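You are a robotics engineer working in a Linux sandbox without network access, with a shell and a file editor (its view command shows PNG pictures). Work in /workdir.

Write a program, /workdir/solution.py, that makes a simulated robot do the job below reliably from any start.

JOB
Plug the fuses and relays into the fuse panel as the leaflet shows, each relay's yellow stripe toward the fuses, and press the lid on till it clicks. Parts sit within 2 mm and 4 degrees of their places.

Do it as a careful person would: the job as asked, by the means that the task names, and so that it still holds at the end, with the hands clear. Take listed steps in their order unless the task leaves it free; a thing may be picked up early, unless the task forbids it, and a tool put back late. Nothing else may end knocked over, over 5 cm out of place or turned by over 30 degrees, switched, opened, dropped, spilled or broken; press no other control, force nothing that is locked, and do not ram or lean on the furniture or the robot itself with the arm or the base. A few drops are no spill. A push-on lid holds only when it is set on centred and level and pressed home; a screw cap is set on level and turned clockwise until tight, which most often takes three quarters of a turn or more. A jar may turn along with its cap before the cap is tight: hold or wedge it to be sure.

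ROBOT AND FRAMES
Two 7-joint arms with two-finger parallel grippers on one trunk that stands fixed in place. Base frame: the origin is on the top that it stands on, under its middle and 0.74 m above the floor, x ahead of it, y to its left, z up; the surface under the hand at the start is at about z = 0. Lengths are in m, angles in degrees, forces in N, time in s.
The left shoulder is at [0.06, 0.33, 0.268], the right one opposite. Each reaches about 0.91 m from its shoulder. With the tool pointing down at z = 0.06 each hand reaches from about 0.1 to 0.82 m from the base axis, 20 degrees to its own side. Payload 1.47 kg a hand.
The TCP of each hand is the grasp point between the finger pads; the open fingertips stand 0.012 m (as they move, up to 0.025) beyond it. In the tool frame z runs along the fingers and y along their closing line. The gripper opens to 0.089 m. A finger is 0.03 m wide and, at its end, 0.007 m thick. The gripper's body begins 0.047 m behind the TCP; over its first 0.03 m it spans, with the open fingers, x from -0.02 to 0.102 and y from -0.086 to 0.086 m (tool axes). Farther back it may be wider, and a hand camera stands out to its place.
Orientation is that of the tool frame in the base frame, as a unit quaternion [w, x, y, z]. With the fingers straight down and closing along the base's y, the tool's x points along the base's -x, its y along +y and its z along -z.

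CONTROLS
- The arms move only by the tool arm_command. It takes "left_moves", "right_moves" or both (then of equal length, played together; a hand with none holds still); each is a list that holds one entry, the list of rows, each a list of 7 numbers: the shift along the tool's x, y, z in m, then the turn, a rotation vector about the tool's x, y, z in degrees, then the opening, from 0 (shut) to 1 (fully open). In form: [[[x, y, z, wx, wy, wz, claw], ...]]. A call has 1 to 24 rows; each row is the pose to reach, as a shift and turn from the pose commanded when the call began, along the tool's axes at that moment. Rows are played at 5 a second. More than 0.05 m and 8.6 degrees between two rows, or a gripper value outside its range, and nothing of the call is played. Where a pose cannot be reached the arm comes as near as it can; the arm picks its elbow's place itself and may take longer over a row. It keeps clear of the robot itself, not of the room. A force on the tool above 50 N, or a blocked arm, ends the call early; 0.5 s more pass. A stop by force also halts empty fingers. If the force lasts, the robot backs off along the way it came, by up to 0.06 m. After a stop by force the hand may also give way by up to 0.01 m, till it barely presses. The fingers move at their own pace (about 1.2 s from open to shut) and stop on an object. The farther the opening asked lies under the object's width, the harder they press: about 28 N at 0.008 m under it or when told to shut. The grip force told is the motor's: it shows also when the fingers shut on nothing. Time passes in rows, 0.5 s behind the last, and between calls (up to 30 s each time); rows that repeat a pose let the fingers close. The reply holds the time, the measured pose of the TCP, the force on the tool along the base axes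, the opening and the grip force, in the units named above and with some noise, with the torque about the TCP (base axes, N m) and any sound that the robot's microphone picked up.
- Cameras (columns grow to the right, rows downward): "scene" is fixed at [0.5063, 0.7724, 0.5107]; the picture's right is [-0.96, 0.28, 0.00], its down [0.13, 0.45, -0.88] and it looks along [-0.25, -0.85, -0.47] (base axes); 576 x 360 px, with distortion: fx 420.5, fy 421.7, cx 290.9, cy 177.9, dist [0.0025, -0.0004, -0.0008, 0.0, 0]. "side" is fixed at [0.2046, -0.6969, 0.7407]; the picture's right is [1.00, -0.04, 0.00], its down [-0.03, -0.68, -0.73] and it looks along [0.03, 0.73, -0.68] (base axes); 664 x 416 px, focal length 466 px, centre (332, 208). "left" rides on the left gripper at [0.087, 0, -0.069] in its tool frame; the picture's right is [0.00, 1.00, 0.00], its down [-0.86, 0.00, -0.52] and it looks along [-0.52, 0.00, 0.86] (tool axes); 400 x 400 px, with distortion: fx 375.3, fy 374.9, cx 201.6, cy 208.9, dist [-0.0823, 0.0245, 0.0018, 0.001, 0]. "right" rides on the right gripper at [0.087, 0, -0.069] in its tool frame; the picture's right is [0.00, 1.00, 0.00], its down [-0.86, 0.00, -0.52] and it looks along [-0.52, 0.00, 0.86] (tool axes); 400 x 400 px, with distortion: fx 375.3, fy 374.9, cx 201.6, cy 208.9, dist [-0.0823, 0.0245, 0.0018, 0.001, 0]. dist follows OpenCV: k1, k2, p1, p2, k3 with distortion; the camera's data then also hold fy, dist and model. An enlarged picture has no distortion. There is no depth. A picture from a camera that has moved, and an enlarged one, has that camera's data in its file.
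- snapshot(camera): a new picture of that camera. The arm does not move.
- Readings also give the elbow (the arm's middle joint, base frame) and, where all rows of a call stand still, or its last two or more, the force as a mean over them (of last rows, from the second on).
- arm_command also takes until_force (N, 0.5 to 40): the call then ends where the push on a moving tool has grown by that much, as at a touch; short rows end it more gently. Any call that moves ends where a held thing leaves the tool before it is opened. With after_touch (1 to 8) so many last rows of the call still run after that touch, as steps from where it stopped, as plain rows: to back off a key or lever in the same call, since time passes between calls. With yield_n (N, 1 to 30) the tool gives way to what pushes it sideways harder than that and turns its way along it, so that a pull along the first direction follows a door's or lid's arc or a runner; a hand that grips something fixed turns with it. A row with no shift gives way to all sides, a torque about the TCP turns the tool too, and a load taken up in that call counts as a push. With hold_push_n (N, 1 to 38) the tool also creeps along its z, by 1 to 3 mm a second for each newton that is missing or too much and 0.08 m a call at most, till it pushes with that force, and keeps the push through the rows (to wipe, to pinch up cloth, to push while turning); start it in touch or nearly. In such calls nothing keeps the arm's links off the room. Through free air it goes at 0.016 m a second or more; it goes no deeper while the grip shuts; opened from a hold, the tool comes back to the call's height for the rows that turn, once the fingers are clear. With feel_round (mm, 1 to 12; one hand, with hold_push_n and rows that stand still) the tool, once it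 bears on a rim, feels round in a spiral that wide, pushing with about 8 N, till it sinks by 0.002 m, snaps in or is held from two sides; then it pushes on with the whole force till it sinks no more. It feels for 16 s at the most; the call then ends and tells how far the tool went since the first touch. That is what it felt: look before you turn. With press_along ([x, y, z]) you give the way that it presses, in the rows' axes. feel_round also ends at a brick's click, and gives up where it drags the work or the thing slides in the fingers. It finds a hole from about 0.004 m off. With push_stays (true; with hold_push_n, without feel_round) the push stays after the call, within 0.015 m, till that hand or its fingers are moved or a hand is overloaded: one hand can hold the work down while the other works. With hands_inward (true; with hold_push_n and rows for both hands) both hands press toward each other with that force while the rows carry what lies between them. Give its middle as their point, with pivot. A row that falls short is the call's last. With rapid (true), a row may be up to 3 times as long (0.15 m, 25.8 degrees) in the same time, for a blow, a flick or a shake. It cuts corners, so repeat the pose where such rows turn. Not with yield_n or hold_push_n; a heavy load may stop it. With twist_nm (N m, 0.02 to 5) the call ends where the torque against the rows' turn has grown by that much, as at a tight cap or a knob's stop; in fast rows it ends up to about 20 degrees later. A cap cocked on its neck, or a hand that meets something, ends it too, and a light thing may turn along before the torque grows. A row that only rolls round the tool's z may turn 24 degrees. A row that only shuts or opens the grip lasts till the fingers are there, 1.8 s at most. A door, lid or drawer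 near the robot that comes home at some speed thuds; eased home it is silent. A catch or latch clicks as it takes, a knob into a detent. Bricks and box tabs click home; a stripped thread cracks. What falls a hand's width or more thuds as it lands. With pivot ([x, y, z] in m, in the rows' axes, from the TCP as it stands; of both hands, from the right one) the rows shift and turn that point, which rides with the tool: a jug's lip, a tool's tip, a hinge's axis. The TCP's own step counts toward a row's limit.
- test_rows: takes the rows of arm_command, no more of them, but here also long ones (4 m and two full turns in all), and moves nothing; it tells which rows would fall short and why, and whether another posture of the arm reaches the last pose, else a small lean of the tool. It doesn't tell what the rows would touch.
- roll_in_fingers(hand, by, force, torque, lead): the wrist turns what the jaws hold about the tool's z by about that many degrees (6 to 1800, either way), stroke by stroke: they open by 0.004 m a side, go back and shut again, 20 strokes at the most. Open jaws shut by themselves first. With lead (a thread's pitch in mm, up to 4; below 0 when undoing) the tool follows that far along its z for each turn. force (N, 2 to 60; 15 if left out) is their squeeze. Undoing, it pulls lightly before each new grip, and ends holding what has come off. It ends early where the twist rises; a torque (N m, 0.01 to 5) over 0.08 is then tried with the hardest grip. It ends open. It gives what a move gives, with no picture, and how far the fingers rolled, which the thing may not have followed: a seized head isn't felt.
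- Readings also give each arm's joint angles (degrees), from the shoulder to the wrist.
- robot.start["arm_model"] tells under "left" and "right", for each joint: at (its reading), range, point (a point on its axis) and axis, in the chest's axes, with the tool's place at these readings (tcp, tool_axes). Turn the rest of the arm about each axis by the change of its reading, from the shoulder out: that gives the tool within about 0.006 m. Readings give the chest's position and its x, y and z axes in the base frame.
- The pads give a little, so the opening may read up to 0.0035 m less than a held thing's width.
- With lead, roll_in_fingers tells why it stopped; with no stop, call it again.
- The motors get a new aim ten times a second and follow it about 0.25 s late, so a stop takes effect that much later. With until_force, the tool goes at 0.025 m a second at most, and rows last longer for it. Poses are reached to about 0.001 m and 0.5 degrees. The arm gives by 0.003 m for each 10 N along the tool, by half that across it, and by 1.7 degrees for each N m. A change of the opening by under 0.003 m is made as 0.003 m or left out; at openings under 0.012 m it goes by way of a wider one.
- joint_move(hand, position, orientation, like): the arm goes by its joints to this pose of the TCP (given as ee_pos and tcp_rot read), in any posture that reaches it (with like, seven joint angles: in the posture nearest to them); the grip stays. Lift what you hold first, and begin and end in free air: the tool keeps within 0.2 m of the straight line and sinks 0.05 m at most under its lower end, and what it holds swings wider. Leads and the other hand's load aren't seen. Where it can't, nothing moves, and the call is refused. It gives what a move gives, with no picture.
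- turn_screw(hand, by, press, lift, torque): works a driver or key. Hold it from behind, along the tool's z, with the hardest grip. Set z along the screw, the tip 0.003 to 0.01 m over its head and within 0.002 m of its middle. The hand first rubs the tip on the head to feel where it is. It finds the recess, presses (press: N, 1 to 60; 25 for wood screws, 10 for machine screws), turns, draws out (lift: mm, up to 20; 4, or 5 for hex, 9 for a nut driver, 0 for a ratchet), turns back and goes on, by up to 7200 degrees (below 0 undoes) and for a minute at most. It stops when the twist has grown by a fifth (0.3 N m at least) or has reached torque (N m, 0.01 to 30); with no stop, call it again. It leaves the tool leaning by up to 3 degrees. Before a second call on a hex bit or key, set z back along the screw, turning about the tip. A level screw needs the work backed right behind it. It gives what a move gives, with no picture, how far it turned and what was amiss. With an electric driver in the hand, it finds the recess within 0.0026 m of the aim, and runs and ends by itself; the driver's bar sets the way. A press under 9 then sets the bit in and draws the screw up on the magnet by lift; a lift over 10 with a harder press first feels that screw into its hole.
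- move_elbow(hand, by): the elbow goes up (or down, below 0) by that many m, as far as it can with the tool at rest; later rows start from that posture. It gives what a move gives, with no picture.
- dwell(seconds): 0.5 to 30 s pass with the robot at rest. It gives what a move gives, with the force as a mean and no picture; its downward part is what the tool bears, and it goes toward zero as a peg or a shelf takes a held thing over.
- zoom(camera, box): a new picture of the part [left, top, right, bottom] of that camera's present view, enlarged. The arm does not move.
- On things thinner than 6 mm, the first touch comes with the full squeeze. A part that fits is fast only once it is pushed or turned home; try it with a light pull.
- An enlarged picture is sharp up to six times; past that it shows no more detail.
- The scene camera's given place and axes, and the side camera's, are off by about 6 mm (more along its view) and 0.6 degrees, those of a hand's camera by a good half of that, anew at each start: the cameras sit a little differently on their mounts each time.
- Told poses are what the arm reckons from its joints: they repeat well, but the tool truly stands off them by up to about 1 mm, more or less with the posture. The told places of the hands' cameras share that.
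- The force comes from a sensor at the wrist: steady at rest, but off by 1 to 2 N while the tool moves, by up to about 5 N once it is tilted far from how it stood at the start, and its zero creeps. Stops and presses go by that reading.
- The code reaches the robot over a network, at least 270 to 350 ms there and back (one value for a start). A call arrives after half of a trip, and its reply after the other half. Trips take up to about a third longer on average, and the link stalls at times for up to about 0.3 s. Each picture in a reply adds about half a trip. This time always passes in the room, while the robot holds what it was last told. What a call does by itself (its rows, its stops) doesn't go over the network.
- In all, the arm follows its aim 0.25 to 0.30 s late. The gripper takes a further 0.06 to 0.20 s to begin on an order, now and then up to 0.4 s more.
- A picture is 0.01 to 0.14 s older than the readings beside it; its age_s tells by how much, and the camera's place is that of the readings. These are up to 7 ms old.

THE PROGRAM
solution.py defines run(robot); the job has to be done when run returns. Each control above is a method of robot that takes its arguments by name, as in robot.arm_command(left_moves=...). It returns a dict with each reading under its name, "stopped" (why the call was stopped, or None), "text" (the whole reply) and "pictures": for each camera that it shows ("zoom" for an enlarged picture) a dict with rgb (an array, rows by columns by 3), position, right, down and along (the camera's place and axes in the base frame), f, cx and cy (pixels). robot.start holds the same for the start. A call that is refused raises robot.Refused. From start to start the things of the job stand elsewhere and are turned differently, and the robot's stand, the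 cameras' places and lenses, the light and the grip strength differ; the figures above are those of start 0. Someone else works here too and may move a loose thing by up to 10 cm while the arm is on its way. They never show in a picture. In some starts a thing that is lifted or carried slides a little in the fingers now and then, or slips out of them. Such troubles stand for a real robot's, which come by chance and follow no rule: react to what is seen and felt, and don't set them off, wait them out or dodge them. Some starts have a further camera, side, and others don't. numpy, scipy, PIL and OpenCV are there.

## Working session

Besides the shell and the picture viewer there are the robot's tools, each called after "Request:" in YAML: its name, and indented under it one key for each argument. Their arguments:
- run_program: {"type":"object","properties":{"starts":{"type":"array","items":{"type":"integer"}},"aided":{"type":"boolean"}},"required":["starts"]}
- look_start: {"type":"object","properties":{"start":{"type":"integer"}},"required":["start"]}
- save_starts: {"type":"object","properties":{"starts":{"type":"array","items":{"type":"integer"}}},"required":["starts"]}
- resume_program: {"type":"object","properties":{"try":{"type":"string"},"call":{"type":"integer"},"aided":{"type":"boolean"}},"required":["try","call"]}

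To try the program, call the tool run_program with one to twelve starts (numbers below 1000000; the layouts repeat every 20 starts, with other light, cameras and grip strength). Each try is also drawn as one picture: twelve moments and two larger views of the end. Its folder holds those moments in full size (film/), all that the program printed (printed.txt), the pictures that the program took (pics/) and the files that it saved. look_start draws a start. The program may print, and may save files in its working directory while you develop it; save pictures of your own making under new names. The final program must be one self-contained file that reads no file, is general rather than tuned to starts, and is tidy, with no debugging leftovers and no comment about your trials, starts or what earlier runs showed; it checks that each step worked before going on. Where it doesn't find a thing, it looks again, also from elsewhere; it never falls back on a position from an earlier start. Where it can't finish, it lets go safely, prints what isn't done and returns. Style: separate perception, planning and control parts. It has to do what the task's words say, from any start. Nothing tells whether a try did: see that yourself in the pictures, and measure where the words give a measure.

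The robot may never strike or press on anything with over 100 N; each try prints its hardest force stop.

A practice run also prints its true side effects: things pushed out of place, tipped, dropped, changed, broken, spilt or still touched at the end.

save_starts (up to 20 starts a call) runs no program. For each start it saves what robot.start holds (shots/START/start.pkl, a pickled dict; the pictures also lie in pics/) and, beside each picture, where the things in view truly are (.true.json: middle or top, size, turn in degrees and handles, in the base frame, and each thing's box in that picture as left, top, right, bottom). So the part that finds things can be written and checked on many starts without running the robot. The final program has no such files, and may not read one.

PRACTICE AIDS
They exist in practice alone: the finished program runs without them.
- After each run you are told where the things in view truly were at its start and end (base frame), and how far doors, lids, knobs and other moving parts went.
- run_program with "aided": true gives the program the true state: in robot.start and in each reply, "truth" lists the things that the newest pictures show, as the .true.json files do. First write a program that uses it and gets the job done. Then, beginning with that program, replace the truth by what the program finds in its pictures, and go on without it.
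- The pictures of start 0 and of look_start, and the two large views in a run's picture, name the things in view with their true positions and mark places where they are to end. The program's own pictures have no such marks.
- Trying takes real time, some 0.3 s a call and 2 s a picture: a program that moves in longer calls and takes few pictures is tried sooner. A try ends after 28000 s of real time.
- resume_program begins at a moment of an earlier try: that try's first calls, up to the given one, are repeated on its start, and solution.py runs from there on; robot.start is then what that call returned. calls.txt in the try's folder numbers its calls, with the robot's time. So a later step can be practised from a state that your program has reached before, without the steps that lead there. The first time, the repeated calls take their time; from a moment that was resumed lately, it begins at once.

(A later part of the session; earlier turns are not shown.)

```bash
cd /workdir && cat src/70_arm.py src/72_cell.py src/74_scout.py
```

```text
# --------------------------------------------------------------------------------------------------
# Control: one arm
# --------------------------------------------------------------------------------------------------

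MAX_ROWS = 24
GIVE_PER_NEWTON = 0.3 * MM
EMPTY_GRIP = 4 * MM
# How far the opening may be off the width of a thing that sits square between the pads.
SQUARE_GRIP = 1.3 * MM


class Trouble(Exception):
    """A step did not work out."""


@dataclass
class Load:
    """What a hand holds: a part, or else the lid."""
    grasp: Grasp
    part: Part = None

    @property
    def name(self):
        return "lid" if self.part is None else self.part.kind.name


class Arm:
    """One arm with its gripper and camera.

    Its poses are in the frame that both arms share, except for the pose that the robot last told
    and the one that it was last ordered to, which are in the arm's own reckoning.
    """

    def __init__(self, robot, side):
        self.robot, self.side = robot, side
        self.sign = 1 if side == "left" else -1
        self.kinematics = Kinematics(robot.start, side)
        self.world = np.eye(4)
        self.mount = np.eye(4)
        self.claw = 1.0
        self.load = None
        self.watching = None
        self.snapped = False
        self.note(robot.start)
        self.picture = robot.start["pictures"][side]
        self.camera = inverse(self.told) @ View(self.picture).told

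    def note(self, reply, ordered=None):
        """Take in a reply. Where the arm did not follow an order, the next starts from where it is."""
        self.told = pose_of(
            Rotation.from_quat(np.roll(reply[f"{self.side}_tcp_rot"], -1)).as_matrix(),
            reply[f"{self.side}_ee_pos"])
        self.force = np.array(reply[f"{self.side}_wrist_force"])
        self.opening = reply[f"{self.side}_opening"]
        self.joints = np.array(reply[f"{self.side}_joint angles"])
        self.stopped = reply["stopped"]
        followed = ordered is not None and not self.stopped and is_near(self.told, ordered, 1.8 * MM, 1.2)
        self.ordered = ordered if followed else self.told
        heard = " ".join(line for line in reply["text"].splitlines() if line.startswith("heard"))
        self.snapped |= "snap" in heard or "click" in heard

    @property
    def tcp(self):
        return self.world @ self.told

    def is_at(self, target, reach, angle):
        return is_near(self.tcp, target, reach, angle)

    def posture_for(self, target):
        return self.kinematics.solve(inverse(self.world) @ target)

    def reaches(self, target):
        """Whether the arm gets to a pose and to the pose drawn back from it, clear of the other arm."""
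        other_shoulder = self.kinematics.shoulder * [1, -1, 1]
        return all(length((pose[:3, 3] - other_shoulder)[:2]) > 0.21 and self.posture_for(pose) is not None
                   for pose in (target, drawn_back(target)))

    def play(self, steps, **options):
        rows = [[*map(float, step), self.claw] for step in steps]
        ordered = None if "hold_push_n" in options else self.ordered @ step_pose(steps[-1])
        self.note(self.robot.arm_command(**{f"{self.side}_moves": [rows]}, **options), ordered)

    def move(self, target, stride=0.04, **options):
        """Go in a straight line, as far as the arm can."""
        step = step_between(self.world @ self.ordered, target)
        count = int(np.ceil(max(length(step[:3]) / stride, length(step[3:]) / 8) - 1e-3))
        for left in range(count, 0, -MAX_ROWS):
            step = step_between(self.world @ self.ordered, target) / left
            if self.stopped and left < count or length(step[:3]) > 0.05 or length(step[3:]) > 8.5:
                return
            self.play([k * step for k in range(1, min(left, MAX_ROWS) + 1)], **options)

    def move_exactly(self, target):
        for _ in range(2):
            self.move(target)
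            if self.is_at(target, 1.2 * MM, 0.8):
                return
        if not self.is_at(target, 2 * MM, 1.2):
            raise Trouble(f"the {self.side} arm fell short of its aim")

    def feel_to(self, target, force, stride=4 * MM):
        """Go slowly in a straight line until something is touched. Tells how much way is left."""
        self.move(target, stride, until_force=force)
        return gap_between(self.tcp, target)[0]

    def nudge(self, vector):
        self.move(shift(vector) @ self.world @ self.ordered, stride=5 * MM)

    def press(self, force, give=2):
        """Press along the fingers, giving way sideways."""
        self.play(np.zeros((9, 6)), hold_push_n=force, yield_n=give)

    def ease_off(self):
        self.press(1, give=1)

    def feel_round(self, force):
        """Feel round for the way in and press on where it is found."""
        self.play(np.zeros((5, 6)), hold_push_n=force, feel_round=4)

    def swing(self, target, obstacles=()):
        """Go by the joints if that keeps the hand off the obstacles. Tells whether it arrived."""
        if self.is_at(target, 2 * MM, 1):
            return True
        told, like = inverse(self.world) @ target, self.posture_for(target)
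        if like is None:
            return False
        for share in np.linspace(0, 1, 16)[1:-1]:
            tcp = self.world @ self.kinematics.forward(self.joints + share * (like - self.joints))[0]
            if clearance(obstacles, hand_at(tcp, self.opening)) < 0.025:
                return False
        orientation = np.roll(Rotation.from_matrix(told[:3, :3]).as_quat(), 1)
        try:
            self.note(self.robot.joint_move(hand=self.side, position=told[:3, 3].tolist(),
                                            orientation=orientation.tolist(), like=like.tolist()), told)
        except self.robot.Refused:
            return False
        return self.is_at(target, 5 * MM, 3)

    def draw_back(self, stride=0.04):
        if self.tcp[2, 3] < CRUISING_HEIGHT - 5 * MM:
            self.move(drawn_back(self.tcp), stride)

    def grip(self, width):
        claw = float(np.clip(width / FULL_OPENING, 0, 1))
        if claw != self.claw:
            self.claw = claw
            self.wait()

    def wait(self):
        self.play(np.zeros((1, 6)))

    def check_load(self):
        """Raise trouble if the fingers have lost what they held."""
        if self.opening < EMPTY_GRIP:
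            load, self.load = self.load, None
            raise Trouble(f"the {load.name} is not in the {self.side} hand")

    def grips_squarely(self):
        return abs(self.opening - self.load.grasp.width) < SQUARE_GRIP

    def tool_for_camera(self, camera):
        return camera @ inverse(self.camera @ self.mount)

    def look(self, points=None):
        """A picture from the hand's camera, enlarged to the given points."""
        if points is None:
            picture = self.robot.snapshot(camera=self.side)["pictures"][self.side]
        else:
            whole = View(self.picture)
            whole.pose = self.tcp @ self.camera @ self.mount
            pixels = whole.project(points)
            side = int(np.clip(np.ptp(pixels, axis=0).max(), whole.size[0] / 6, whole.size[0]))
            corner = (pixels.min(0) + pixels.max(0) - side) / 2
            left, top = np.clip(corner, 0, whole.size - side).astype(int).tolist()
            reply = self.robot.zoom(camera=self.side, box=[left, top, left + side, top + side])
            picture = reply["pictures"]["zoom"]
        return View(picture, self.world, self.mount)

# --------------------------------------------------------------------------------------------------
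# Control: both arms in the scene
# --------------------------------------------------------------------------------------------------


class Cell:
    """The two arms and the scene that they move through."""

    def __init__(self, robot):
        self.scene = Scene()
        self.arms = [Arm(robot, side) for side in ("left", "right")]

    def other(self, arm):
        return self.arms[arm is self.arms[0]]

    def arms_for(self, place):
        """Both arms, first the one that has the place at a better distance."""
        return sorted(self.arms, key=lambda arm: abs(length((place - arm.kinematics.shoulder)[:2]) - 0.33))

    def travel(self, arm, target):
        """Draw back, swing over and come in along the fingers. Tells whether the arm arrived."""
        over = drawn_back(target)
        if not arm.reaches(target):
            return False
        arm.draw_back()
        if not arm.swing(over, self.scene.fixtures()):
            hub = upright((0.32, 0.24 * arm.sign, 0.28), 180) @ TOOL_DOWN
            if not (arm.swing(hub) and arm.swing(over)):
                return False
        arm.move(target)
        return arm.is_at(target, 3 * MM, 2)

    def go(self, arm, target):
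        if not self.travel(arm, target):
            raise Trouble(f"the {arm.side} arm found no way")

    def park(self, arm):
        place = upright((0.24, 0.54 * arm.sign, 0.32), -70 * arm.sign) @ TOOL_DOWN
        if not arm.is_at(place, 0.02, 10):
            self.go(arm, place)

    def aim(self, arm, cameras):
        """Take a hand's camera to the first of these poses that works out. Tells whether one did."""
        self.park(self.other(arm))
        if arm.load is None:
            arm.draw_back()
            arm.grip(FULL_OPENING)
        tools = (arm.tool_for_camera(camera) for camera in cameras)
        return any(clearance(self.scene.fixtures(), hand_at(tool, FULL_OPENING)) > 0.02 and self.travel(arm, tool)
                   for tool in tools)

    def aim_either(self, cameras):
        """The arm whose camera could be taken to one of these poses, or None."""
        for camera in cameras:
            for arm in self.arms_for(camera[:3, 3]):
                if arm.reaches(arm.tool_for_camera(camera)) and self.aim(arm, [camera]):
                    return arm
        return None

    def look(self, arm, points=None):
        """A picture that knows which fixtures and fingers may be in its way."""
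        view = arm.look(points)
        view.blockers = self.scene.fixtures() + [
            box.moved(hand.tcp) for hand in self.arms for box in finger_boxes(hand.opening)]
        return view
# --------------------------------------------------------------------------------------------------
# Control: looking round
# --------------------------------------------------------------------------------------------------

SURE_FIT = 0.72
FAIR_FIT = 0.55
CLEAR_CHOICE = 7


class Scout:
    """Takes the cameras to where they are needed and keeps the scene up to date."""

    def __init__(self, cell):
        self.cell, self.scene = cell, cell.scene

    def get_bearings(self):
        self.find_panel()
        self.calibrate()
        self.find_trays()
        self.read_leaflet()

    def find_panel(self):
        for spot in ((0.3, -0.04, 0), (0.3, 0.14, 0), (0.3, -0.2, 0), (0.42, 0, 0), (0.2, 0, 0)):
            arm = self.cell.aim_either(overhead_views(spot))
            self.scene.panel = arm and find_panel(self.cell.look(arm))
            if self.scene.panel is not None:
                return
        raise Trouble("the panel was not found")

    def calibrate(self):
        """Calibrate both cameras on the panel, which also puts both arms into one frame."""
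        panels = [self.calibrate_camera(arm) for arm in self.cell.arms]
        self.scene.panel = upright(np.r_[np.mean(panels, 0)[:2, 3], PANEL_HEIGHT], yaw_of(np.mean(panels, 0)))
        for arm, panel in zip(self.cell.arms, panels):
            arm.world = shift(self.scene.panel[:3, 3] - panel[:3, 3])

    def calibrate_camera(self, arm):
        panel, views = self.scene.panel, []
        for swing in (0, 30):
            options = [[camera] for camera in calibration_views(panel, swing)]
            for cameras in options + [watching_views(panel, arm.sign)]:
                if self.cell.aim(arm, cameras):
                    views.append(arm.look(Box((0.085, 0.18, 0), pose=panel).corners()))
            found = calibrate(views, panel)
            if found is not None:
                arm.watching = arm.tcp
                arm.mount = found[0]
                return found[1]
        raise Trouble(f"the {arm.side} camera could not be calibrated")

    def find_trays(self):
        for arm in self.cell.arms:
            guess = self.scene.panel @ shift(TRAY_OFFSET * [1, arm.sign, 1])
            arm = self.cell.aim_either(overhead_views(guess[:3, 3]))
            if arm is not None:
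                guess = fit_tray(arm.look(around(guess[:3, 3], 0.085)), guess)
            self.scene.trays.append(guess)

    def read_leaflet(self):
        for y in self.scene.panel[1, 3] + np.array([-0.04, 0.12, -0.2, 0.28]):
            for distance, slant in ((0.5, 45), (0.46, 35)):
                arm = self.cell.aim_either([looking_at((0.6, y, 0.12), distance, 0, slant)])
                leaflet = arm and find_leaflet(arm.look())
                if leaflet is not None and self.read_plan(leaflet):
                    return
        raise Trouble("the leaflet could not be read")

    def read_plan(self, leaflet):
        """Face the leaflet and read its plan of the panel. Tells whether that worked."""
        middle = apply(leaflet, 0.14 * X)
        arm = self.cell.aim_either([looking_at(middle, far, yaw_of(leaflet), 45) for far in (0.48, 0.42)])
        view = arm and arm.look()
        leaflet = view and find_leaflet(view)
        if leaflet is None:
            return False
        self.scene.leaflet = leaflet
        found = find_plan(view, leaflet @ shift(0.15 * X), (0.17, 0.23), 0.8 * MM)
        if found is not None:
            view = arm.look(Box((0.10, 0.16, 0), pose=found[0]).corners())
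            found = find_plan(view, found[0], (0.04, 0.075), 0.2 * MM)
        self.scene.plan = found and read_plan(view, *found)
        return self.scene.plan is not None

    def survey(self):
        """Find what is missing: first from above, then from other sides and on top of things."""
        scene = self.scene
        spots = sorted(SURVEY_SPOTS, key=lambda spot: length(spot - scene.panel[:3, 3] - 0.1 * X))
        rounds = [overhead_views] + [functools.partial(slanted_views, heading=heading) for heading in (180, 90, -90)]
        for views in rounds:
            doubtful = []
            for spot in spots:
                if scene.is_complete():
                    return
                arm = self.cell.aim_either(views(spot))
                if arm is not None:
                    view = self.cell.look(arm)
                    if scene.lid is None:
                        self.spot_lid(arm, view)
                    doubtful += self.spot_parts(arm, view, thorough=views is not overhead_views)
            for _, part in sorted(doubtful, key=lambda entry: -entry[0])[:6]:
                if scene.missing(part.kind) and not scene.accounts_for(part.middle):
                    scene.add(part)
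                    self.inspect(part, looks=2)
        if not scene.is_complete():
            raise Trouble("not all parts were found")

    def spot_lid(self, arm, view):
        fits = [fit_lid([view], guess) for guess in guess_lids(view)]
        for pose, score in sorted(fits, key=lambda fit: -fit[1])[:2]:
            if score > 0.38 and self.scene.lid is None:
                pose, score = fit_lid([arm.look(LID_SHELL.moved(pose).corners())], pose)
                if score > FAIR_FIT:
                    self.scene.lid = pose
        view.blockers += self.scene.supports()

    def spot_parts(self, arm, view, thorough):
        """Take a closer look at each unexplained patch. Returns the fits that remain doubtful."""
        scene, doubtful, seen = self.scene, [], 0
        for patch in find_patches(view, 0.015, (0.006, 0.036), (0.014, 0.045)):
            kinds = [kind for kind in (FUSE, RELAY) if scene.missing(kind)]
            if not kinds or seen == 8 or patch.strength < (0.008 if thorough else 0.018):
                break
            place = scene.ground_at(view, patch.pixel)
            if (scene.accounts_for(place) or not in_work_area(place) or (place[2] > 0 and not thorough)
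                    or not view.frames(place + 0.02 * Z, 25) or not view.shows((place + 0.02 * Z)[None])[0]):
                continue
            seen += 1
            close = self.cell.look(arm, around(place + 0.01 * Z, 0.036))
            score, kind, pose = fit_part([close], place, (FUSE, RELAY))
            part = Part(kind, pose)
            if kind not in kinds or scene.accounts_for(part.middle):
                continue
            if score > SURE_FIT:
                scene.add(part)
                self.settle(part, [close])
            elif score > 0.45:
                doubtful.append((score, part))
        return doubtful

    def settle(self, part, views):
        """Take a part to rest on the table where it must do so, or where that fits as well."""
        score = rate_part(part.kind, [EdgePicture(view, part.middle) for view in views], part.pose)
        distance, angle = gap_between(part.pose, part.kind.levelled(part.pose))
        free = not self.scene.could_lean(part)
        part.known = len(views) > 1
        part.level = False
        if (free and distance < 0.012) or (distance < 3 * MM and angle < 6):
            level_score, pose = refit_part(views, part.kind, part.pose, level=True)
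            if level_score > score - (0.1 if free else 0.03):
                part.pose, part.level = pose, True
                part.known |= free
        for view in views:
            part.note_colour(view)

    def inspect(self, part, looks):
        """Fit a part afresh to close views. Tells whether it is there; if not it is forgotten."""
        views = []
        for _ in range(looks):
            arm = self.cell.aim_either(close_views(self.scene, part, *views))
            if arm is not None:
                views.append(self.cell.look(arm, around(part.middle, 0.036)))
        floor = part.middle * [1, 1, 0] + Z * self.scene.floor_under(part.middle)
        score, kind, pose = fit_part(views, floor, (FUSE, RELAY)) if views else (0, None, None)
        if score < FAIR_FIT + 0.08 or kind is not part.kind:
            self.scene.loose.remove(part)
            return False
        part.pose = pose
        self.settle(part, views)
        return True

    def confirm(self, arm, part):
        """Check with the hand over a part that it still lies there, and take its exact place."""
        view = self.cell.look(arm, around(part.middle, 0.033))
        score, pose = refit_part([view], part.kind, part.pose, part.level)
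        if score < FAIR_FIT:
            raise Trouble(f"a {part.kind.name} is not where it was seen")
        part.pose = pose
        part.note_colour(view)

    def see_held(self, arm):
        """See from both hands how a part sits in the fingers. Returns the two views."""
        kind, grasp = arm.load.part.kind, arm.load.grasp
        for _ in range(2):
            corners = kind.body.moved(arm.tcp @ grasp.in_hand).grown(0.014).corners()
            views = [self.cell.look(hand, corners) for hand in (arm, self.cell.other(arm))]
            score, in_hand = fit_held(views, kind, arm.tcp, grasp.in_hand)
            if score > 0.45:
                grasp.in_hand = in_hand
                return views
        arm.wait()
        arm.check_load()
        raise Trouble(f"the {kind.name} could not be made out in the fingers")

    def choose(self, socket):
        """The part for a socket, with more looks at it and its rival if their colours are close."""
        compared = []
        while True:
            self.survey()
            part, rival, margin = choose_part(self.scene, socket)
            doubts = [other for other in self.scene.loose if not other.samples and other.kind is part.kind]
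            doubts += [part, rival] if margin < CLEAR_CHOICE else [] if part.known else [part]
            doubts = [other for other in doubts if other not in compared]
            if not doubts or len(compared) > 8:
                return part
            compared.append(doubts[0])
            self.inspect(doubts[0], looks=2)
```

```bash
cd /workdir && cat src/76_handling.py src/78_fitting.py src/80_job.py
```

```text
# --------------------------------------------------------------------------------------------------
# Control: picking up, laying down and handing over
# --------------------------------------------------------------------------------------------------

HOVER = 0.075
# A grasp that costs more than this is used only where the part cannot be pushed.
FAIR_GRASP = 3.6


class Handler:
    """Gets loose parts into a hand that holds them by the head."""

    def __init__(self, cell, scout):
        self.cell, self.scout, self.scene = cell, scout, cell.scene

    def reach_for(self, part, grasps):
        """Bring open fingers down to a part by the first grasp that works out: arm and grasp, or None."""
        choices = ((arm, grasp) for grasp in grasps for arm in self.cell.arms_for(part.middle)
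                   if arm.reaches(grasp.tcp_for(part.pose))
                   and arm.reaches(shift(grasp.shove) @ grasp.tcp_for(part.pose)))
        for arm, grasp in itertools.islice(choices, 5):
            self.cell.park(self.cell.other(arm))
            arm.draw_back()
            arm.grip(grasp.opening)
            if not self.cell.travel(arm, grasp.tcp_for(part.pose) @ shift(-HOVER * Z)):
                continue
            self.scout.confirm(arm, part)
            tcp = grasp.tcp_for(part.pose)
            if room_to_reach(self.scene.obstacles(but=part), tcp, grasp.opening) > 0 and self.come_down(arm, tcp):
                return arm, grasp
        return None

    def come_down(self, arm, tcp):
        """Go in along the fingers by feel. Tells whether the arm could; a touch on the way is trouble."""
        above = tcp @ shift(-0.05 * Z)
        arm.move(above)
        left = arm.feel_to(tcp, 5)
        touched = bool(arm.stopped)
        if touched and left < 3 * MM:
            arm.nudge(-MM * tcp[:3, 2])
            return True
        if touched:
            raise Trouble("the fingers met something on their way down")
        return arm.is_at(tcp, 2 * MM, 2)

    def close_on(self, arm, load):
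        """Shut the fingers on a thing; if they hold nothing they open again."""
        arm.grip(0)
        if arm.opening < EMPTY_GRIP:
            arm.grip(load.grasp.opening)
            raise Trouble(f"the {load.name} was not between the fingers")
        arm.load = load

    def pick(self, part, grasps):
        """Take a part up. Returns the arm that holds it, or None if no grasp could be reached."""
        arm, grasp = self.reach_for(part, grasps) or (None, None)
        if arm is not None:
            self.close_on(arm, Load(pinched(part.kind, inverse(arm.tcp) @ part.pose, grasp.opening), part))
            arm.draw_back(stride=0.025)
            arm.check_load()
        return arm

    def lay_down(self, arm):
        """Lay the held part flat on a free spot, or failing that on what is under the hand."""
        part, grasp = arm.load.part, arm.load.grasp
        self.cell.park(self.cell.other(arm))
        poses = laying_poses(self.scene, part, grasp, arm.tcp[:3, 3], arm.kinematics.shoulder)
        for tcp in itertools.islice(filter(lambda tcp: self.suits(arm, tcp), poses), 16):
            if self.cell.travel(arm, tcp @ shift(-0.045 * Z)):
                break
        else:
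            tcp = placed(arm.tcp, arm.tcp[:3, 3] * [1, 1, 0])
        arm.check_load()
        arm.feel_to(tcp @ shift(0.5 * MM * Z), 3)
        part.pose = lying_flat(part.kind, arm.tcp @ grasp.in_hand)
        part.laid_at.append(part.middle * [1, 1, 0])
        part.known = False
        self.let_go(arm)

    def suits(self, arm, tcp):
        """Whether an arm can lay its part down like this, and it can be taken from there for handing over."""
        part = arm.load.part
        for yaw in (0, -15, 15):
            part.pose = lying_flat(part.kind, tcp @ arm.load.grasp.in_hand, yaw)
            if not any(hand.reaches(grasp.tcp_for(part.pose))
                       for grasp in giving_grasps(self.scene, part) for hand in self.cell.arms):
                return False
        return arm.reaches(tcp)

    def let_go(self, arm):
        arm.grip(arm.opening + 0.016)
        arm.load = None
        arm.draw_back()

    def push(self, part):
        """Push a part to a freer place. Tells whether a way to do so was found."""
        arm, grasp = self.reach_for(part, shoves(self.scene, part)) or (None, None)
        if arm is not None:
            start = arm.tcp
            arm.feel_to(shift(grasp.shove) @ start, 9)
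            gone = arm.tcp[:3, 3] - start[:3, 3]
            arm.nudge(-4 * MM * grasp.shove / length(grasp.shove))
            arm.draw_back()
            part.pose, part.known = shift(gone) @ part.pose, False
        return arm is not None

    def relocate(self, part):
        """Take or push a part to a freer place. Tells whether a way to do so was found."""
        grasps = shifting_grasps(self.scene, part)
        arm = self.pick(part, [grasp for grasp in grasps if grasp.cost < FAIR_GRASP])
        if arm is None and self.push(part):
            return True
        arm = arm or self.pick(part, [grasp for grasp in grasps if grasp.cost >= FAIR_GRASP])
        if arm is not None:
            self.lay_down(arm)
        return arm is not None

    def make_room(self, part):
        """Move a part that cannot be taken as it lies, or else one of its neighbours."""
        def distance(other):
            return length(other.middle - part.middle)

        for mover in sorted(self.scene.loose, key=distance):
            if distance(mover) < 0.1 and (mover.known or self.scout.inspect(mover, looks=2)) and self.relocate(mover):
                return
        raise Trouble(f"a {part.kind.name} is out of reach")

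    def fetch(self, socket):
        """Get the part for a socket into a hand, held by its head. Returns that arm."""
        for _ in range(6):
            part = self.scout.choose(socket)
            giver = self.pick(part, giving_grasps(self.scene, part))
            if giver is None:
                self.make_room(part)
            elif choose_part(self.scene, socket)[0] is not part or not giver.grips_squarely():
                self.lay_down(giver)
            else:
                return self.hand_over(giver)
        raise Trouble("the part could not be laid ready")

    def hand_over(self, giver):
        """The other hand takes the part over by its head. Returns that arm."""
        taker = self.cell.other(giver)
        part, held = giver.load.part, giver.load.grasp
        kind = part.kind
        self.cell.go(giver, giving_pose(giver.sign))
        giver.check_load()
        grasp = taking_grasp(kind, giver.tcp, held.in_hand)
        taker.grip(grasp.opening + 0.01)
        self.cell.go(taker, grasp.tcp_for(giver.tcp @ held.in_hand) @ shift(-0.045 * Z))

        views = self.scout.see_held(giver)
        pose = giver.tcp @ held.in_hand
        pose = find_stripe(views[1], pose) if kind is RELAY else pose
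        if pose is None:
            raise Trouble("the relay's stripe could not be made out")
        grasp = taking_grasp(kind, giver.tcp, inverse(giver.tcp) @ pose)
        if head_cover(kind, grasp) < 7.5 * MM:
            raise Trouble(f"the {kind.name} has slid too far for handing over")

        tcp = grasp.tcp_for(pose)
        taker.grip(grasp.opening)
        taker.move(tcp @ shift(-0.025 * Z))
        if taker.feel_to(tcp, 5) > 3 * MM:
            raise Trouble("the taking hand met something")
        taker.grip(0)
        if abs(taker.opening - grasp.width) > SQUARE_GRIP:
            taker.grip(grasp.opening)
            raise Trouble(f"the taking hand did not shut squarely on the {kind.name}")
        taker.load = Load(pinched(kind, inverse(taker.tcp) @ pose, grasp.opening), part)
        giver.grip(held.width + 0.016)
        giver.load = None
        giver.move(giver.tcp @ shift(-0.09 * Z))
        return taker
# --------------------------------------------------------------------------------------------------
# Control: plugging in and closing the lid
# --------------------------------------------------------------------------------------------------

PRESSING_FORCE = 37
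HARDEST_FORCE = 45
# How far over its seat a part is held for lining up.
LINING_UP = shift(0.045 * Z)


class Fitter:
    """Puts what a hand holds onto the panel and presses it home."""

    def __init__(self, cell, scout, handler):
        self.cell, self.scout, self.handler, self.scene = cell, scout, handler, cell.scene

    def plug(self, arm, socket):
        """Plug in the part that a hand holds by its head, while the other hand's camera watches."""
        part, grasp = arm.load.part, arm.load.grasp
        watcher = self.cell.other(arm)
        watcher.grip(FULL_OPENING)
        self.cell.go(watcher, watcher.watching)
        seat = self.carry_to(arm, socket)
        part.pose, regrasp = seat, replace(grasp, opening=grasp.width + 6 * MM)
        for _ in range(3):
            self.line_up(arm, seat)
            snapped = self.push_home(arm, grasp.tcp_for(seat), part.kind.pin_length)
            if snapped or self.stands_in(arm, seat):
                break
            arm.move(LINING_UP @ arm.tcp, stride=0.01)
        else:
            raise Trouble("the pins did not find their slots")
        arm.grip(regrasp.opening)
        arm.load = None
        arm.move(LINING_UP @ arm.tcp)
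        if not (snapped or self.press_head(arm, apply(seat, -part.kind.size[2] * Z))):
            part.misfits.append(socket)
            self.pull_out(arm, Load(regrasp, part))
            raise Trouble(f"the {part.kind.name} does not latch in this socket")
        self.scene.loose.remove(part)
        self.scene.seated[socket] = part

    def carry_to(self, arm, socket):
        """Take the held part over its socket. Returns its pose once home; a fuse may go either way round."""
        kind, grasp = arm.load.part.kind, arm.load.grasp
        seats = [self.scene.socket(socket) @ turn(Z, roll) for roll in ((0, 180) if kind is FUSE else (0,))]
        # Near the robot the hand's camera had better face away from the post.
        seats.sort(key=lambda seat: -grasp.tcp_for(seat)[0, 0] * (seat[0, 3] < 0.26))
        for seat in seats:
            if self.cell.travel(arm, grasp.tcp_for(LINING_UP @ seat)):
                return seat
        raise Trouble("the socket is out of reach")

    def line_up(self, arm, seat):
        """Hold the part over its seat until the cameras find it there."""
        kind, grasp = arm.load.part.kind, arm.load.grasp
        for _ in range(3):
            arm.move_exactly(grasp.tcp_for(LINING_UP @ seat))
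            arm.check_load()
            if not arm.grips_squarely():
                raise Trouble(f"the {kind.name} is cocked in the fingers")
            self.scout.see_held(arm)
            if head_cover(kind, grasp) < 5 * MM or angle_between(grasp.in_hand[:3, 2], Z) > 20:
                raise Trouble(f"the {kind.name} has slid too far in the fingers")
            if is_near(arm.tcp @ grasp.in_hand, LINING_UP @ seat, 3 * MM, 4):
                return
        raise Trouble(f"the {kind.name} could not be lined up")

    def push_home(self, arm, home, depth):
        """Come down lightly, feel for the way in if need be, and press. Tells whether it snapped."""
        def entered():
            return arm.tcp[2, 3] - home[2, 3] < depth - 2.2 * MM

        arm.move_exactly(shift((depth + 3 * MM) * Z) @ home)
        arm.check_load()
        arm.snapped = False
        unloaded = arm.force
        arm.feel_to(shift(-MM * Z) @ home, 5, stride=2 * MM)
        if not entered():
            arm.feel_round(PRESSING_FORCE)
        if entered():
            self.press(arm, unloaded)
        return arm.snapped

    def press(self, arm, unloaded):
        """Press ever harder until something snaps, and take the force off again."""
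        for force in (22, PRESSING_FORCE):
            if not arm.snapped:
                arm.press(force)
        if not arm.snapped:
            arm.nudge(-(HARDEST_FORCE - arm.force[2] + unloaded[2]) * GIVE_PER_NEWTON * Z)
        arm.ease_off()

    def stands_in(self, arm, seat):
        """Whether the held part is seen to be far enough in its socket to stand by itself."""
        arm.check_load()
        self.scout.see_held(arm)
        return is_near(arm.tcp @ arm.load.grasp.in_hand, seat, 8 * MM, 12)

    def press_head(self, arm, head):
        """Press a part that stands in its socket with the shut fingertips. Tells whether it snapped."""
        arm.grip(0)
        tcp = placed(arm.tcp, head + finger_reach(0) * Z)
        arm.move_exactly(shift(0.012 * Z) @ tcp)
        unloaded = arm.force
        arm.feel_to(shift(-2 * MM * Z) @ tcp, 5, stride=2 * MM)
        self.press(arm, unloaded)
        arm.move(LINING_UP @ arm.tcp)
        return arm.snapped

    def pull_out(self, arm, load):
        """Take a part that stands in a socket by its head and draw it out."""
        arm.grip(load.grasp.opening)
        self.handler.come_down(arm, load.grasp.tcp_for(load.part.pose))
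        self.handler.close_on(arm, load)
        arm.move(LINING_UP @ arm.tcp, stride=0.005)

    def take_lid(self):
        """Grip the lid by its handle and lift it. Returns the arm."""
        scene, cell = self.scene, self.cell
        seat = scene.panel @ LID_SEAT
        for arm, grasp in itertools.product(cell.arms_for(scene.lid[:3, 3]), lid_grasps()):
            tcp = grasp.tcp_for(scene.lid)
            if not (arm.reaches(grasp.tcp_for(seat)) and arm.reaches(tcp)
                    and room_to_reach(scene.tall_things(), tcp, grasp.opening) > 5 * MM):
                continue
            cell.park(cell.other(arm))
            if cell.travel(arm, tcp @ shift(-0.11 * Z)):
                break
        else:
            raise Trouble("the lid is out of reach")
        scene.lid, score = fit_lid([self.look_past_lid(arm, scene.lid)], scene.lid)
        if score < 0.45:
            raise Trouble("the lid is not where it was seen")
        arm.grip(grasp.opening)
        if not self.handler.come_down(arm, grasp.tcp_for(scene.lid)):
            raise Trouble("the lid is out of reach")
        grasp.in_hand = inverse(arm.tcp) @ scene.lid
        grasp.in_hand[1, 3] = 0
        self.handler.close_on(arm, Load(grasp))
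        return arm

    def look_past_lid(self, arm, lid):
        """A picture of the lid, which must not count as being in its own way."""
        view = arm.look(LID_SHELL.moved(lid).corners())
        view.blockers = [box.moved(hand.tcp) for hand in self.cell.arms for box in finger_boxes(hand.opening)]
        return view

    def close_lid(self):
        self.scout.survey()
        arm = self.take_lid()
        grasp = arm.load.grasp
        home = grasp.tcp_for(self.scene.panel @ LID_SEAT)
        high = home[2, 3] + 0.058
        for tcp in (arm.tcp, home):
            arm.move(placed(tcp, np.r_[tcp[:2, 3], high]), stride=0.02)
            arm.check_load()
        if arm.feel_to(shift(0.014 * Z) @ home, 5) > 2 * MM or not self.push_home(arm, home, 0.0085):
            raise Trouble("the lid did not go onto the panel")
        self.handler.let_go(arm)

    def put_lid_back(self, arm):
        """Stand the held lid where it was taken from."""
        tcp = arm.load.grasp.tcp_for(self.scene.lid)
        high = max(arm.tcp[2, 3], tcp[2, 3] + 0.075)
        for pose in (arm.tcp, tcp):
            arm.move(placed(pose, np.r_[pose[:2, 3], high]), stride=0.02)
        arm.feel_to(shift(-5 * MM * Z) @ tcp, 4)
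        self.handler.let_go(arm)
# --------------------------------------------------------------------------------------------------
# The job
# --------------------------------------------------------------------------------------------------

ATTEMPTS = 7


class Job:
    def __init__(self, robot):
        self.cell = Cell(robot)
        self.scene = self.cell.scene
        self.scout = Scout(self.cell)
        self.handler = Handler(self.cell, self.scout)
        self.fitter = Fitter(self.cell, self.scout, self.handler)
        self.left_to_do = [*SOCKETS, "lid"]

    def do(self):
        for arm in self.cell.arms:
            self.cell.park(arm)
        self.scout.get_bearings()
        while self.left_to_do:
            self.persist(self.left_to_do[0])
            self.left_to_do.pop(0)

    def persist(self, step):
        """Do one step; after trouble, empty the hands and start it again with a new look round."""
        for _ in range(ATTEMPTS):
            try:
                self.empty_hands()
                if step in SOCKETS:
                    return self.fitter.plug(self.handler.fetch(step), step)
                return self.fitter.close_lid()
            except Trouble as trouble:
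                print(f"{step}: {trouble}")
                self.recover()
        raise Trouble(f"{step} failed {ATTEMPTS} times")

    def recover(self):
        try:
            self.empty_hands()
        except Trouble as trouble:
            print(trouble)
        self.scene.forget_parts()
        if not any(arm.load and arm.load.part is None for arm in self.cell.arms):
            self.scene.lid = None

    def empty_hands(self):
        """Draw the empty hands back and put down what the others hold."""
        for arm in sorted(self.cell.arms, key=lambda arm: arm.load is not None):
            if arm.load is None:
                if arm.tcp[2, 3] < CRUISING_HEIGHT - 0.01 or self.cell.other(arm).load is not None:
                    arm.move(arm.tcp @ shift(-0.05 * Z))
            elif arm.load.part is None:
                self.fitter.put_lid_back(arm)
            else:
                self.handler.lay_down(arm)

    def stand_clear(self):
        self.recover()
        for arm in self.cell.arms:
            try:
                self.cell.park(arm)
            except Trouble as trouble:
                print(trouble)


def run(robot):
    job = Job(robot)
    try:
        job.do()
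    except (Trouble, robot.Refused) as trouble:
        print(f"Giving up: {trouble}. Not done: {', '.join(job.left_to_do)}.")
    job.stand_clear()
```

```bash
cd /workdir && python3 dev/ins.py 016 | cut -c1-400; for s in 42 43 45 47 49 17 52 55; do echo "== $s"; cat runs/016_start$s/printed.txt | cut -c1-160; done; grep -n '!!' runs/016_start43/trace.txt runs/016_start52/trace.txt | cut -c1-200
```

```text
17 R1l t-0 h8 d0.6,-0.5 s37 | R2l t0 h9 d0.4,-0.1 s37 | R3l t0 h12* d1.3,0.0 s37 | R4l t0 h9 d0.1,-0.3 s22 | F1r t-0 h12* d0.7,-0.5 s37 | F2l t-0 h8 d0.8,0.4 s22 | F3l t0 h9 d0.5,0.5 s37 | F4r t-0 h10 d0.3,-0.4 s22 | F5r t0 h10 d-0.7,0.6 s22 | F6l t0 h9 d0.4,1.5 s37 | lidl t0 h0 d-0.1,-0.2 s37
42 R1l t-0 h10* d0.4,0.6 s37 | R2l t-0 h10 d0.0,-0.3 s22 | R3l t-0 h10* d-0.1,0.0 s37 | R4l t-0 h10* d0.2,-0.3 s22 | F1r t0 h12* d0.9,0.3 s37 | F2l t0 h10 d0.5,-0.4 s22 | F3r t-0 h8 d0.3,-0.7 s22 | F4l t0 h11* d-0.2,0.5 s37 | F5l t-0 h10 d0.1,1.4 s22 | F6l t0 h6 d0.0,0.9 s22 | lidl t0 h0 d0.4,1.2 s37
43 R1l t0 h10* d0.1,-0.3 s37 | R2l t-3 h9 d-1.3,-0.2 s37 | R3l t0 h10* d-1.0,0.3 s37 | R4l t0 h9 d0.0,-0.9 s37 | F1r t-0 h9 d-0.6,-1.0 s22 | F2l t0 h9 d0.5,1.0 s37 | F3r t0 h8 d0.5,-0.2 s22 | F4r t0 h10 d0.0,0.2 s37 | F5r t0 h10* d-0.3,0.5 s37 | F6r t0 h10* d0.4,0.1 s37 | lidr t0 h6 d-1.2,1.4 s37
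45 R1l t0 h10 d-0.1,0.6 s37 | R2l t-0 h12* d0.7,0.9 s37 | R3l t0 h9 d0.4,0.2 s37 | R4r t0 h10* d0.3,-0.9 s37 | F1r t-0 h11* d0.4,-0.5 s37 | F2r t0 h7 d-0.4,-0.2 s22 | F3l t0 h6 d0.5,0.4 s22 | F4r t0 h11* d0.1,0.0 s37 | F5l t-0 h12* d0.1,0.9 s37 | F6r t-0 h10 d-0.2,-0.4 s22 | lidr t0 h0 d-0.5,0.2 s22
47 R1l t-0 h9 d-0.5,-0.1 s37 | R2l t0 h10* d0.2,0.9 s37 | R3l t0 h8 d0.1,0.4 s22 | R4l t-0 h10 d-0.6,1.3 s37 | F1r t-0 h6 d0.3,-0.5 s22 | F2r t-0 h10 d0.3,0.3 s22 | F3r t-0 h8 d0.6,0.5 s22 | F4r t0 h9 d0.1,0.7 s22 | F5r t0 h9 d0.5,0.2 s22 | F6r t0 h8 d0.7,-0.2 s22 | lidr t0 h0 d-1.3,1.0 s22
49 R1l t-0 h12* d-0.7,1.0 s37 | R2r t-0 h11* d0.8,1.2 s37 | R3r t-0 h10* d0.0,0.8 s37 | R4r t0 h12* d-0.4,0.6 s37 | F1r t0 h7 d1.0,0.2 s22 | F2l t-0 h11* d0.1,0.8 s37 | F3r t-0 h9 d-0.1,0.3 s22 | F4r t-1 h11* d-0.2,0.4 s37 | F5l t0 h11* d0.2,0.6 s37 | F6r t-1 h11* d0.6,1.4 s37 | lidr t0 h1 d-0.6,0.4 s22
52 R1l t-0 h10* d0.6,-0.2 s37 | R2l t-0 h10* d-0.2,-0.4 s37 | R3l t-0 h13* d-0.5,-0.6 s37 | R4r t-0 h10 d-0.1,0.6 s37 | F1r t-0 h8 d0.2,-0.7 s22 | F2r t-0 h12* d0.8,0.4 s37 | F3r t-0 h8 d0.2,-0.5 s22 | F4l t0 h7 d0.9,-0.3 s22 | F5l t0 h6 d0.3,-0.1 s22 | F6l t-0 h9 d1.0,-0.2 s22 | lidl t0 h1 d-1.9,0.5 s22
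55 R1r t-0 h11* d-0.7,-0.9 s37 | R2l t0 h10 d-1.0,-0.3 s22 | R3l t-0 h9 d-0.6,1.0 s22 | R4l t-2 h11* d-1.7,1.4 s37 | F1r t-0 h12* d0.2,-0.4 s37 | F2l t-0 h10 d0.3,0.2 s22 | F3r t0 h10 d-0.1,-0.8 s22 | F4r t-0 h12* d0.3,0.0 s37 | F5r t0 h10 d-0.7,0.1 s37 | F6r t-0 h8 d0.1,-0.4 s22 | lidr t0 h1 d0.0,-0.4 s22
== 42
left [] calls 555 pics 107 t 1218.7 cpu 161
== 43
R1: the relay has slid too far for handing over
F1: a fuse is out of reach
F2: the fuse has slid too far for handing over
left [] calls 675 pics 153 t 1436.6 cpu 133
== 45
left [] calls 545 pics 110 t 1159.0 cpu 103
== 47
R2: the relay was not between the fingers
lid: the lid is not in the right hand
left [] calls 597 pics 123 t 1245.6 cpu 113
== 49
left [] calls 542 pics 103 t 1085.4 cpu 95
== 17
F6: the fuse has slid too far for handing over
left [] calls 576 pics 112 t 1201.2 cpu 92
== 52
R4: the relay could not be made out in the fingers
left [] calls 678 pics 154 t 1429.2 cpu 152
== 55
F1: the fuse was not between the fingers
left [] calls 687 pics 136 t 1513.6 cpu 196
runs/016_start43/trace.txt:150: 105  224.9     !! hand_over: the relay has slid too far for handing over
runs/016_start43/trace.txt:151: 105  224.9   !! fetch: the relay has slid too far for handing over
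runs/016_start43/trace.txt:472: 280  608.4     !! make_room: a fuse is out of reach
runs/016_start43/trace.txt:473: 280  608.4   !! fetch: a fuse is out of reach
runs/016_start43/trace.txt:700: 395  869.6     !! hand_over: the fuse has slid too far for handing over
runs/016_start43/trace.txt:701: 395  869.6   !! fetch: the fuse has slid too far for handing over
runs/016_start52/trace.txt:451: 276  590.7     !! line_up: the relay could not be made out in the fingers
runs/016_start52/trace.txt:452: 276  590.7   !! plug: the relay could not be made out in the fingers
```

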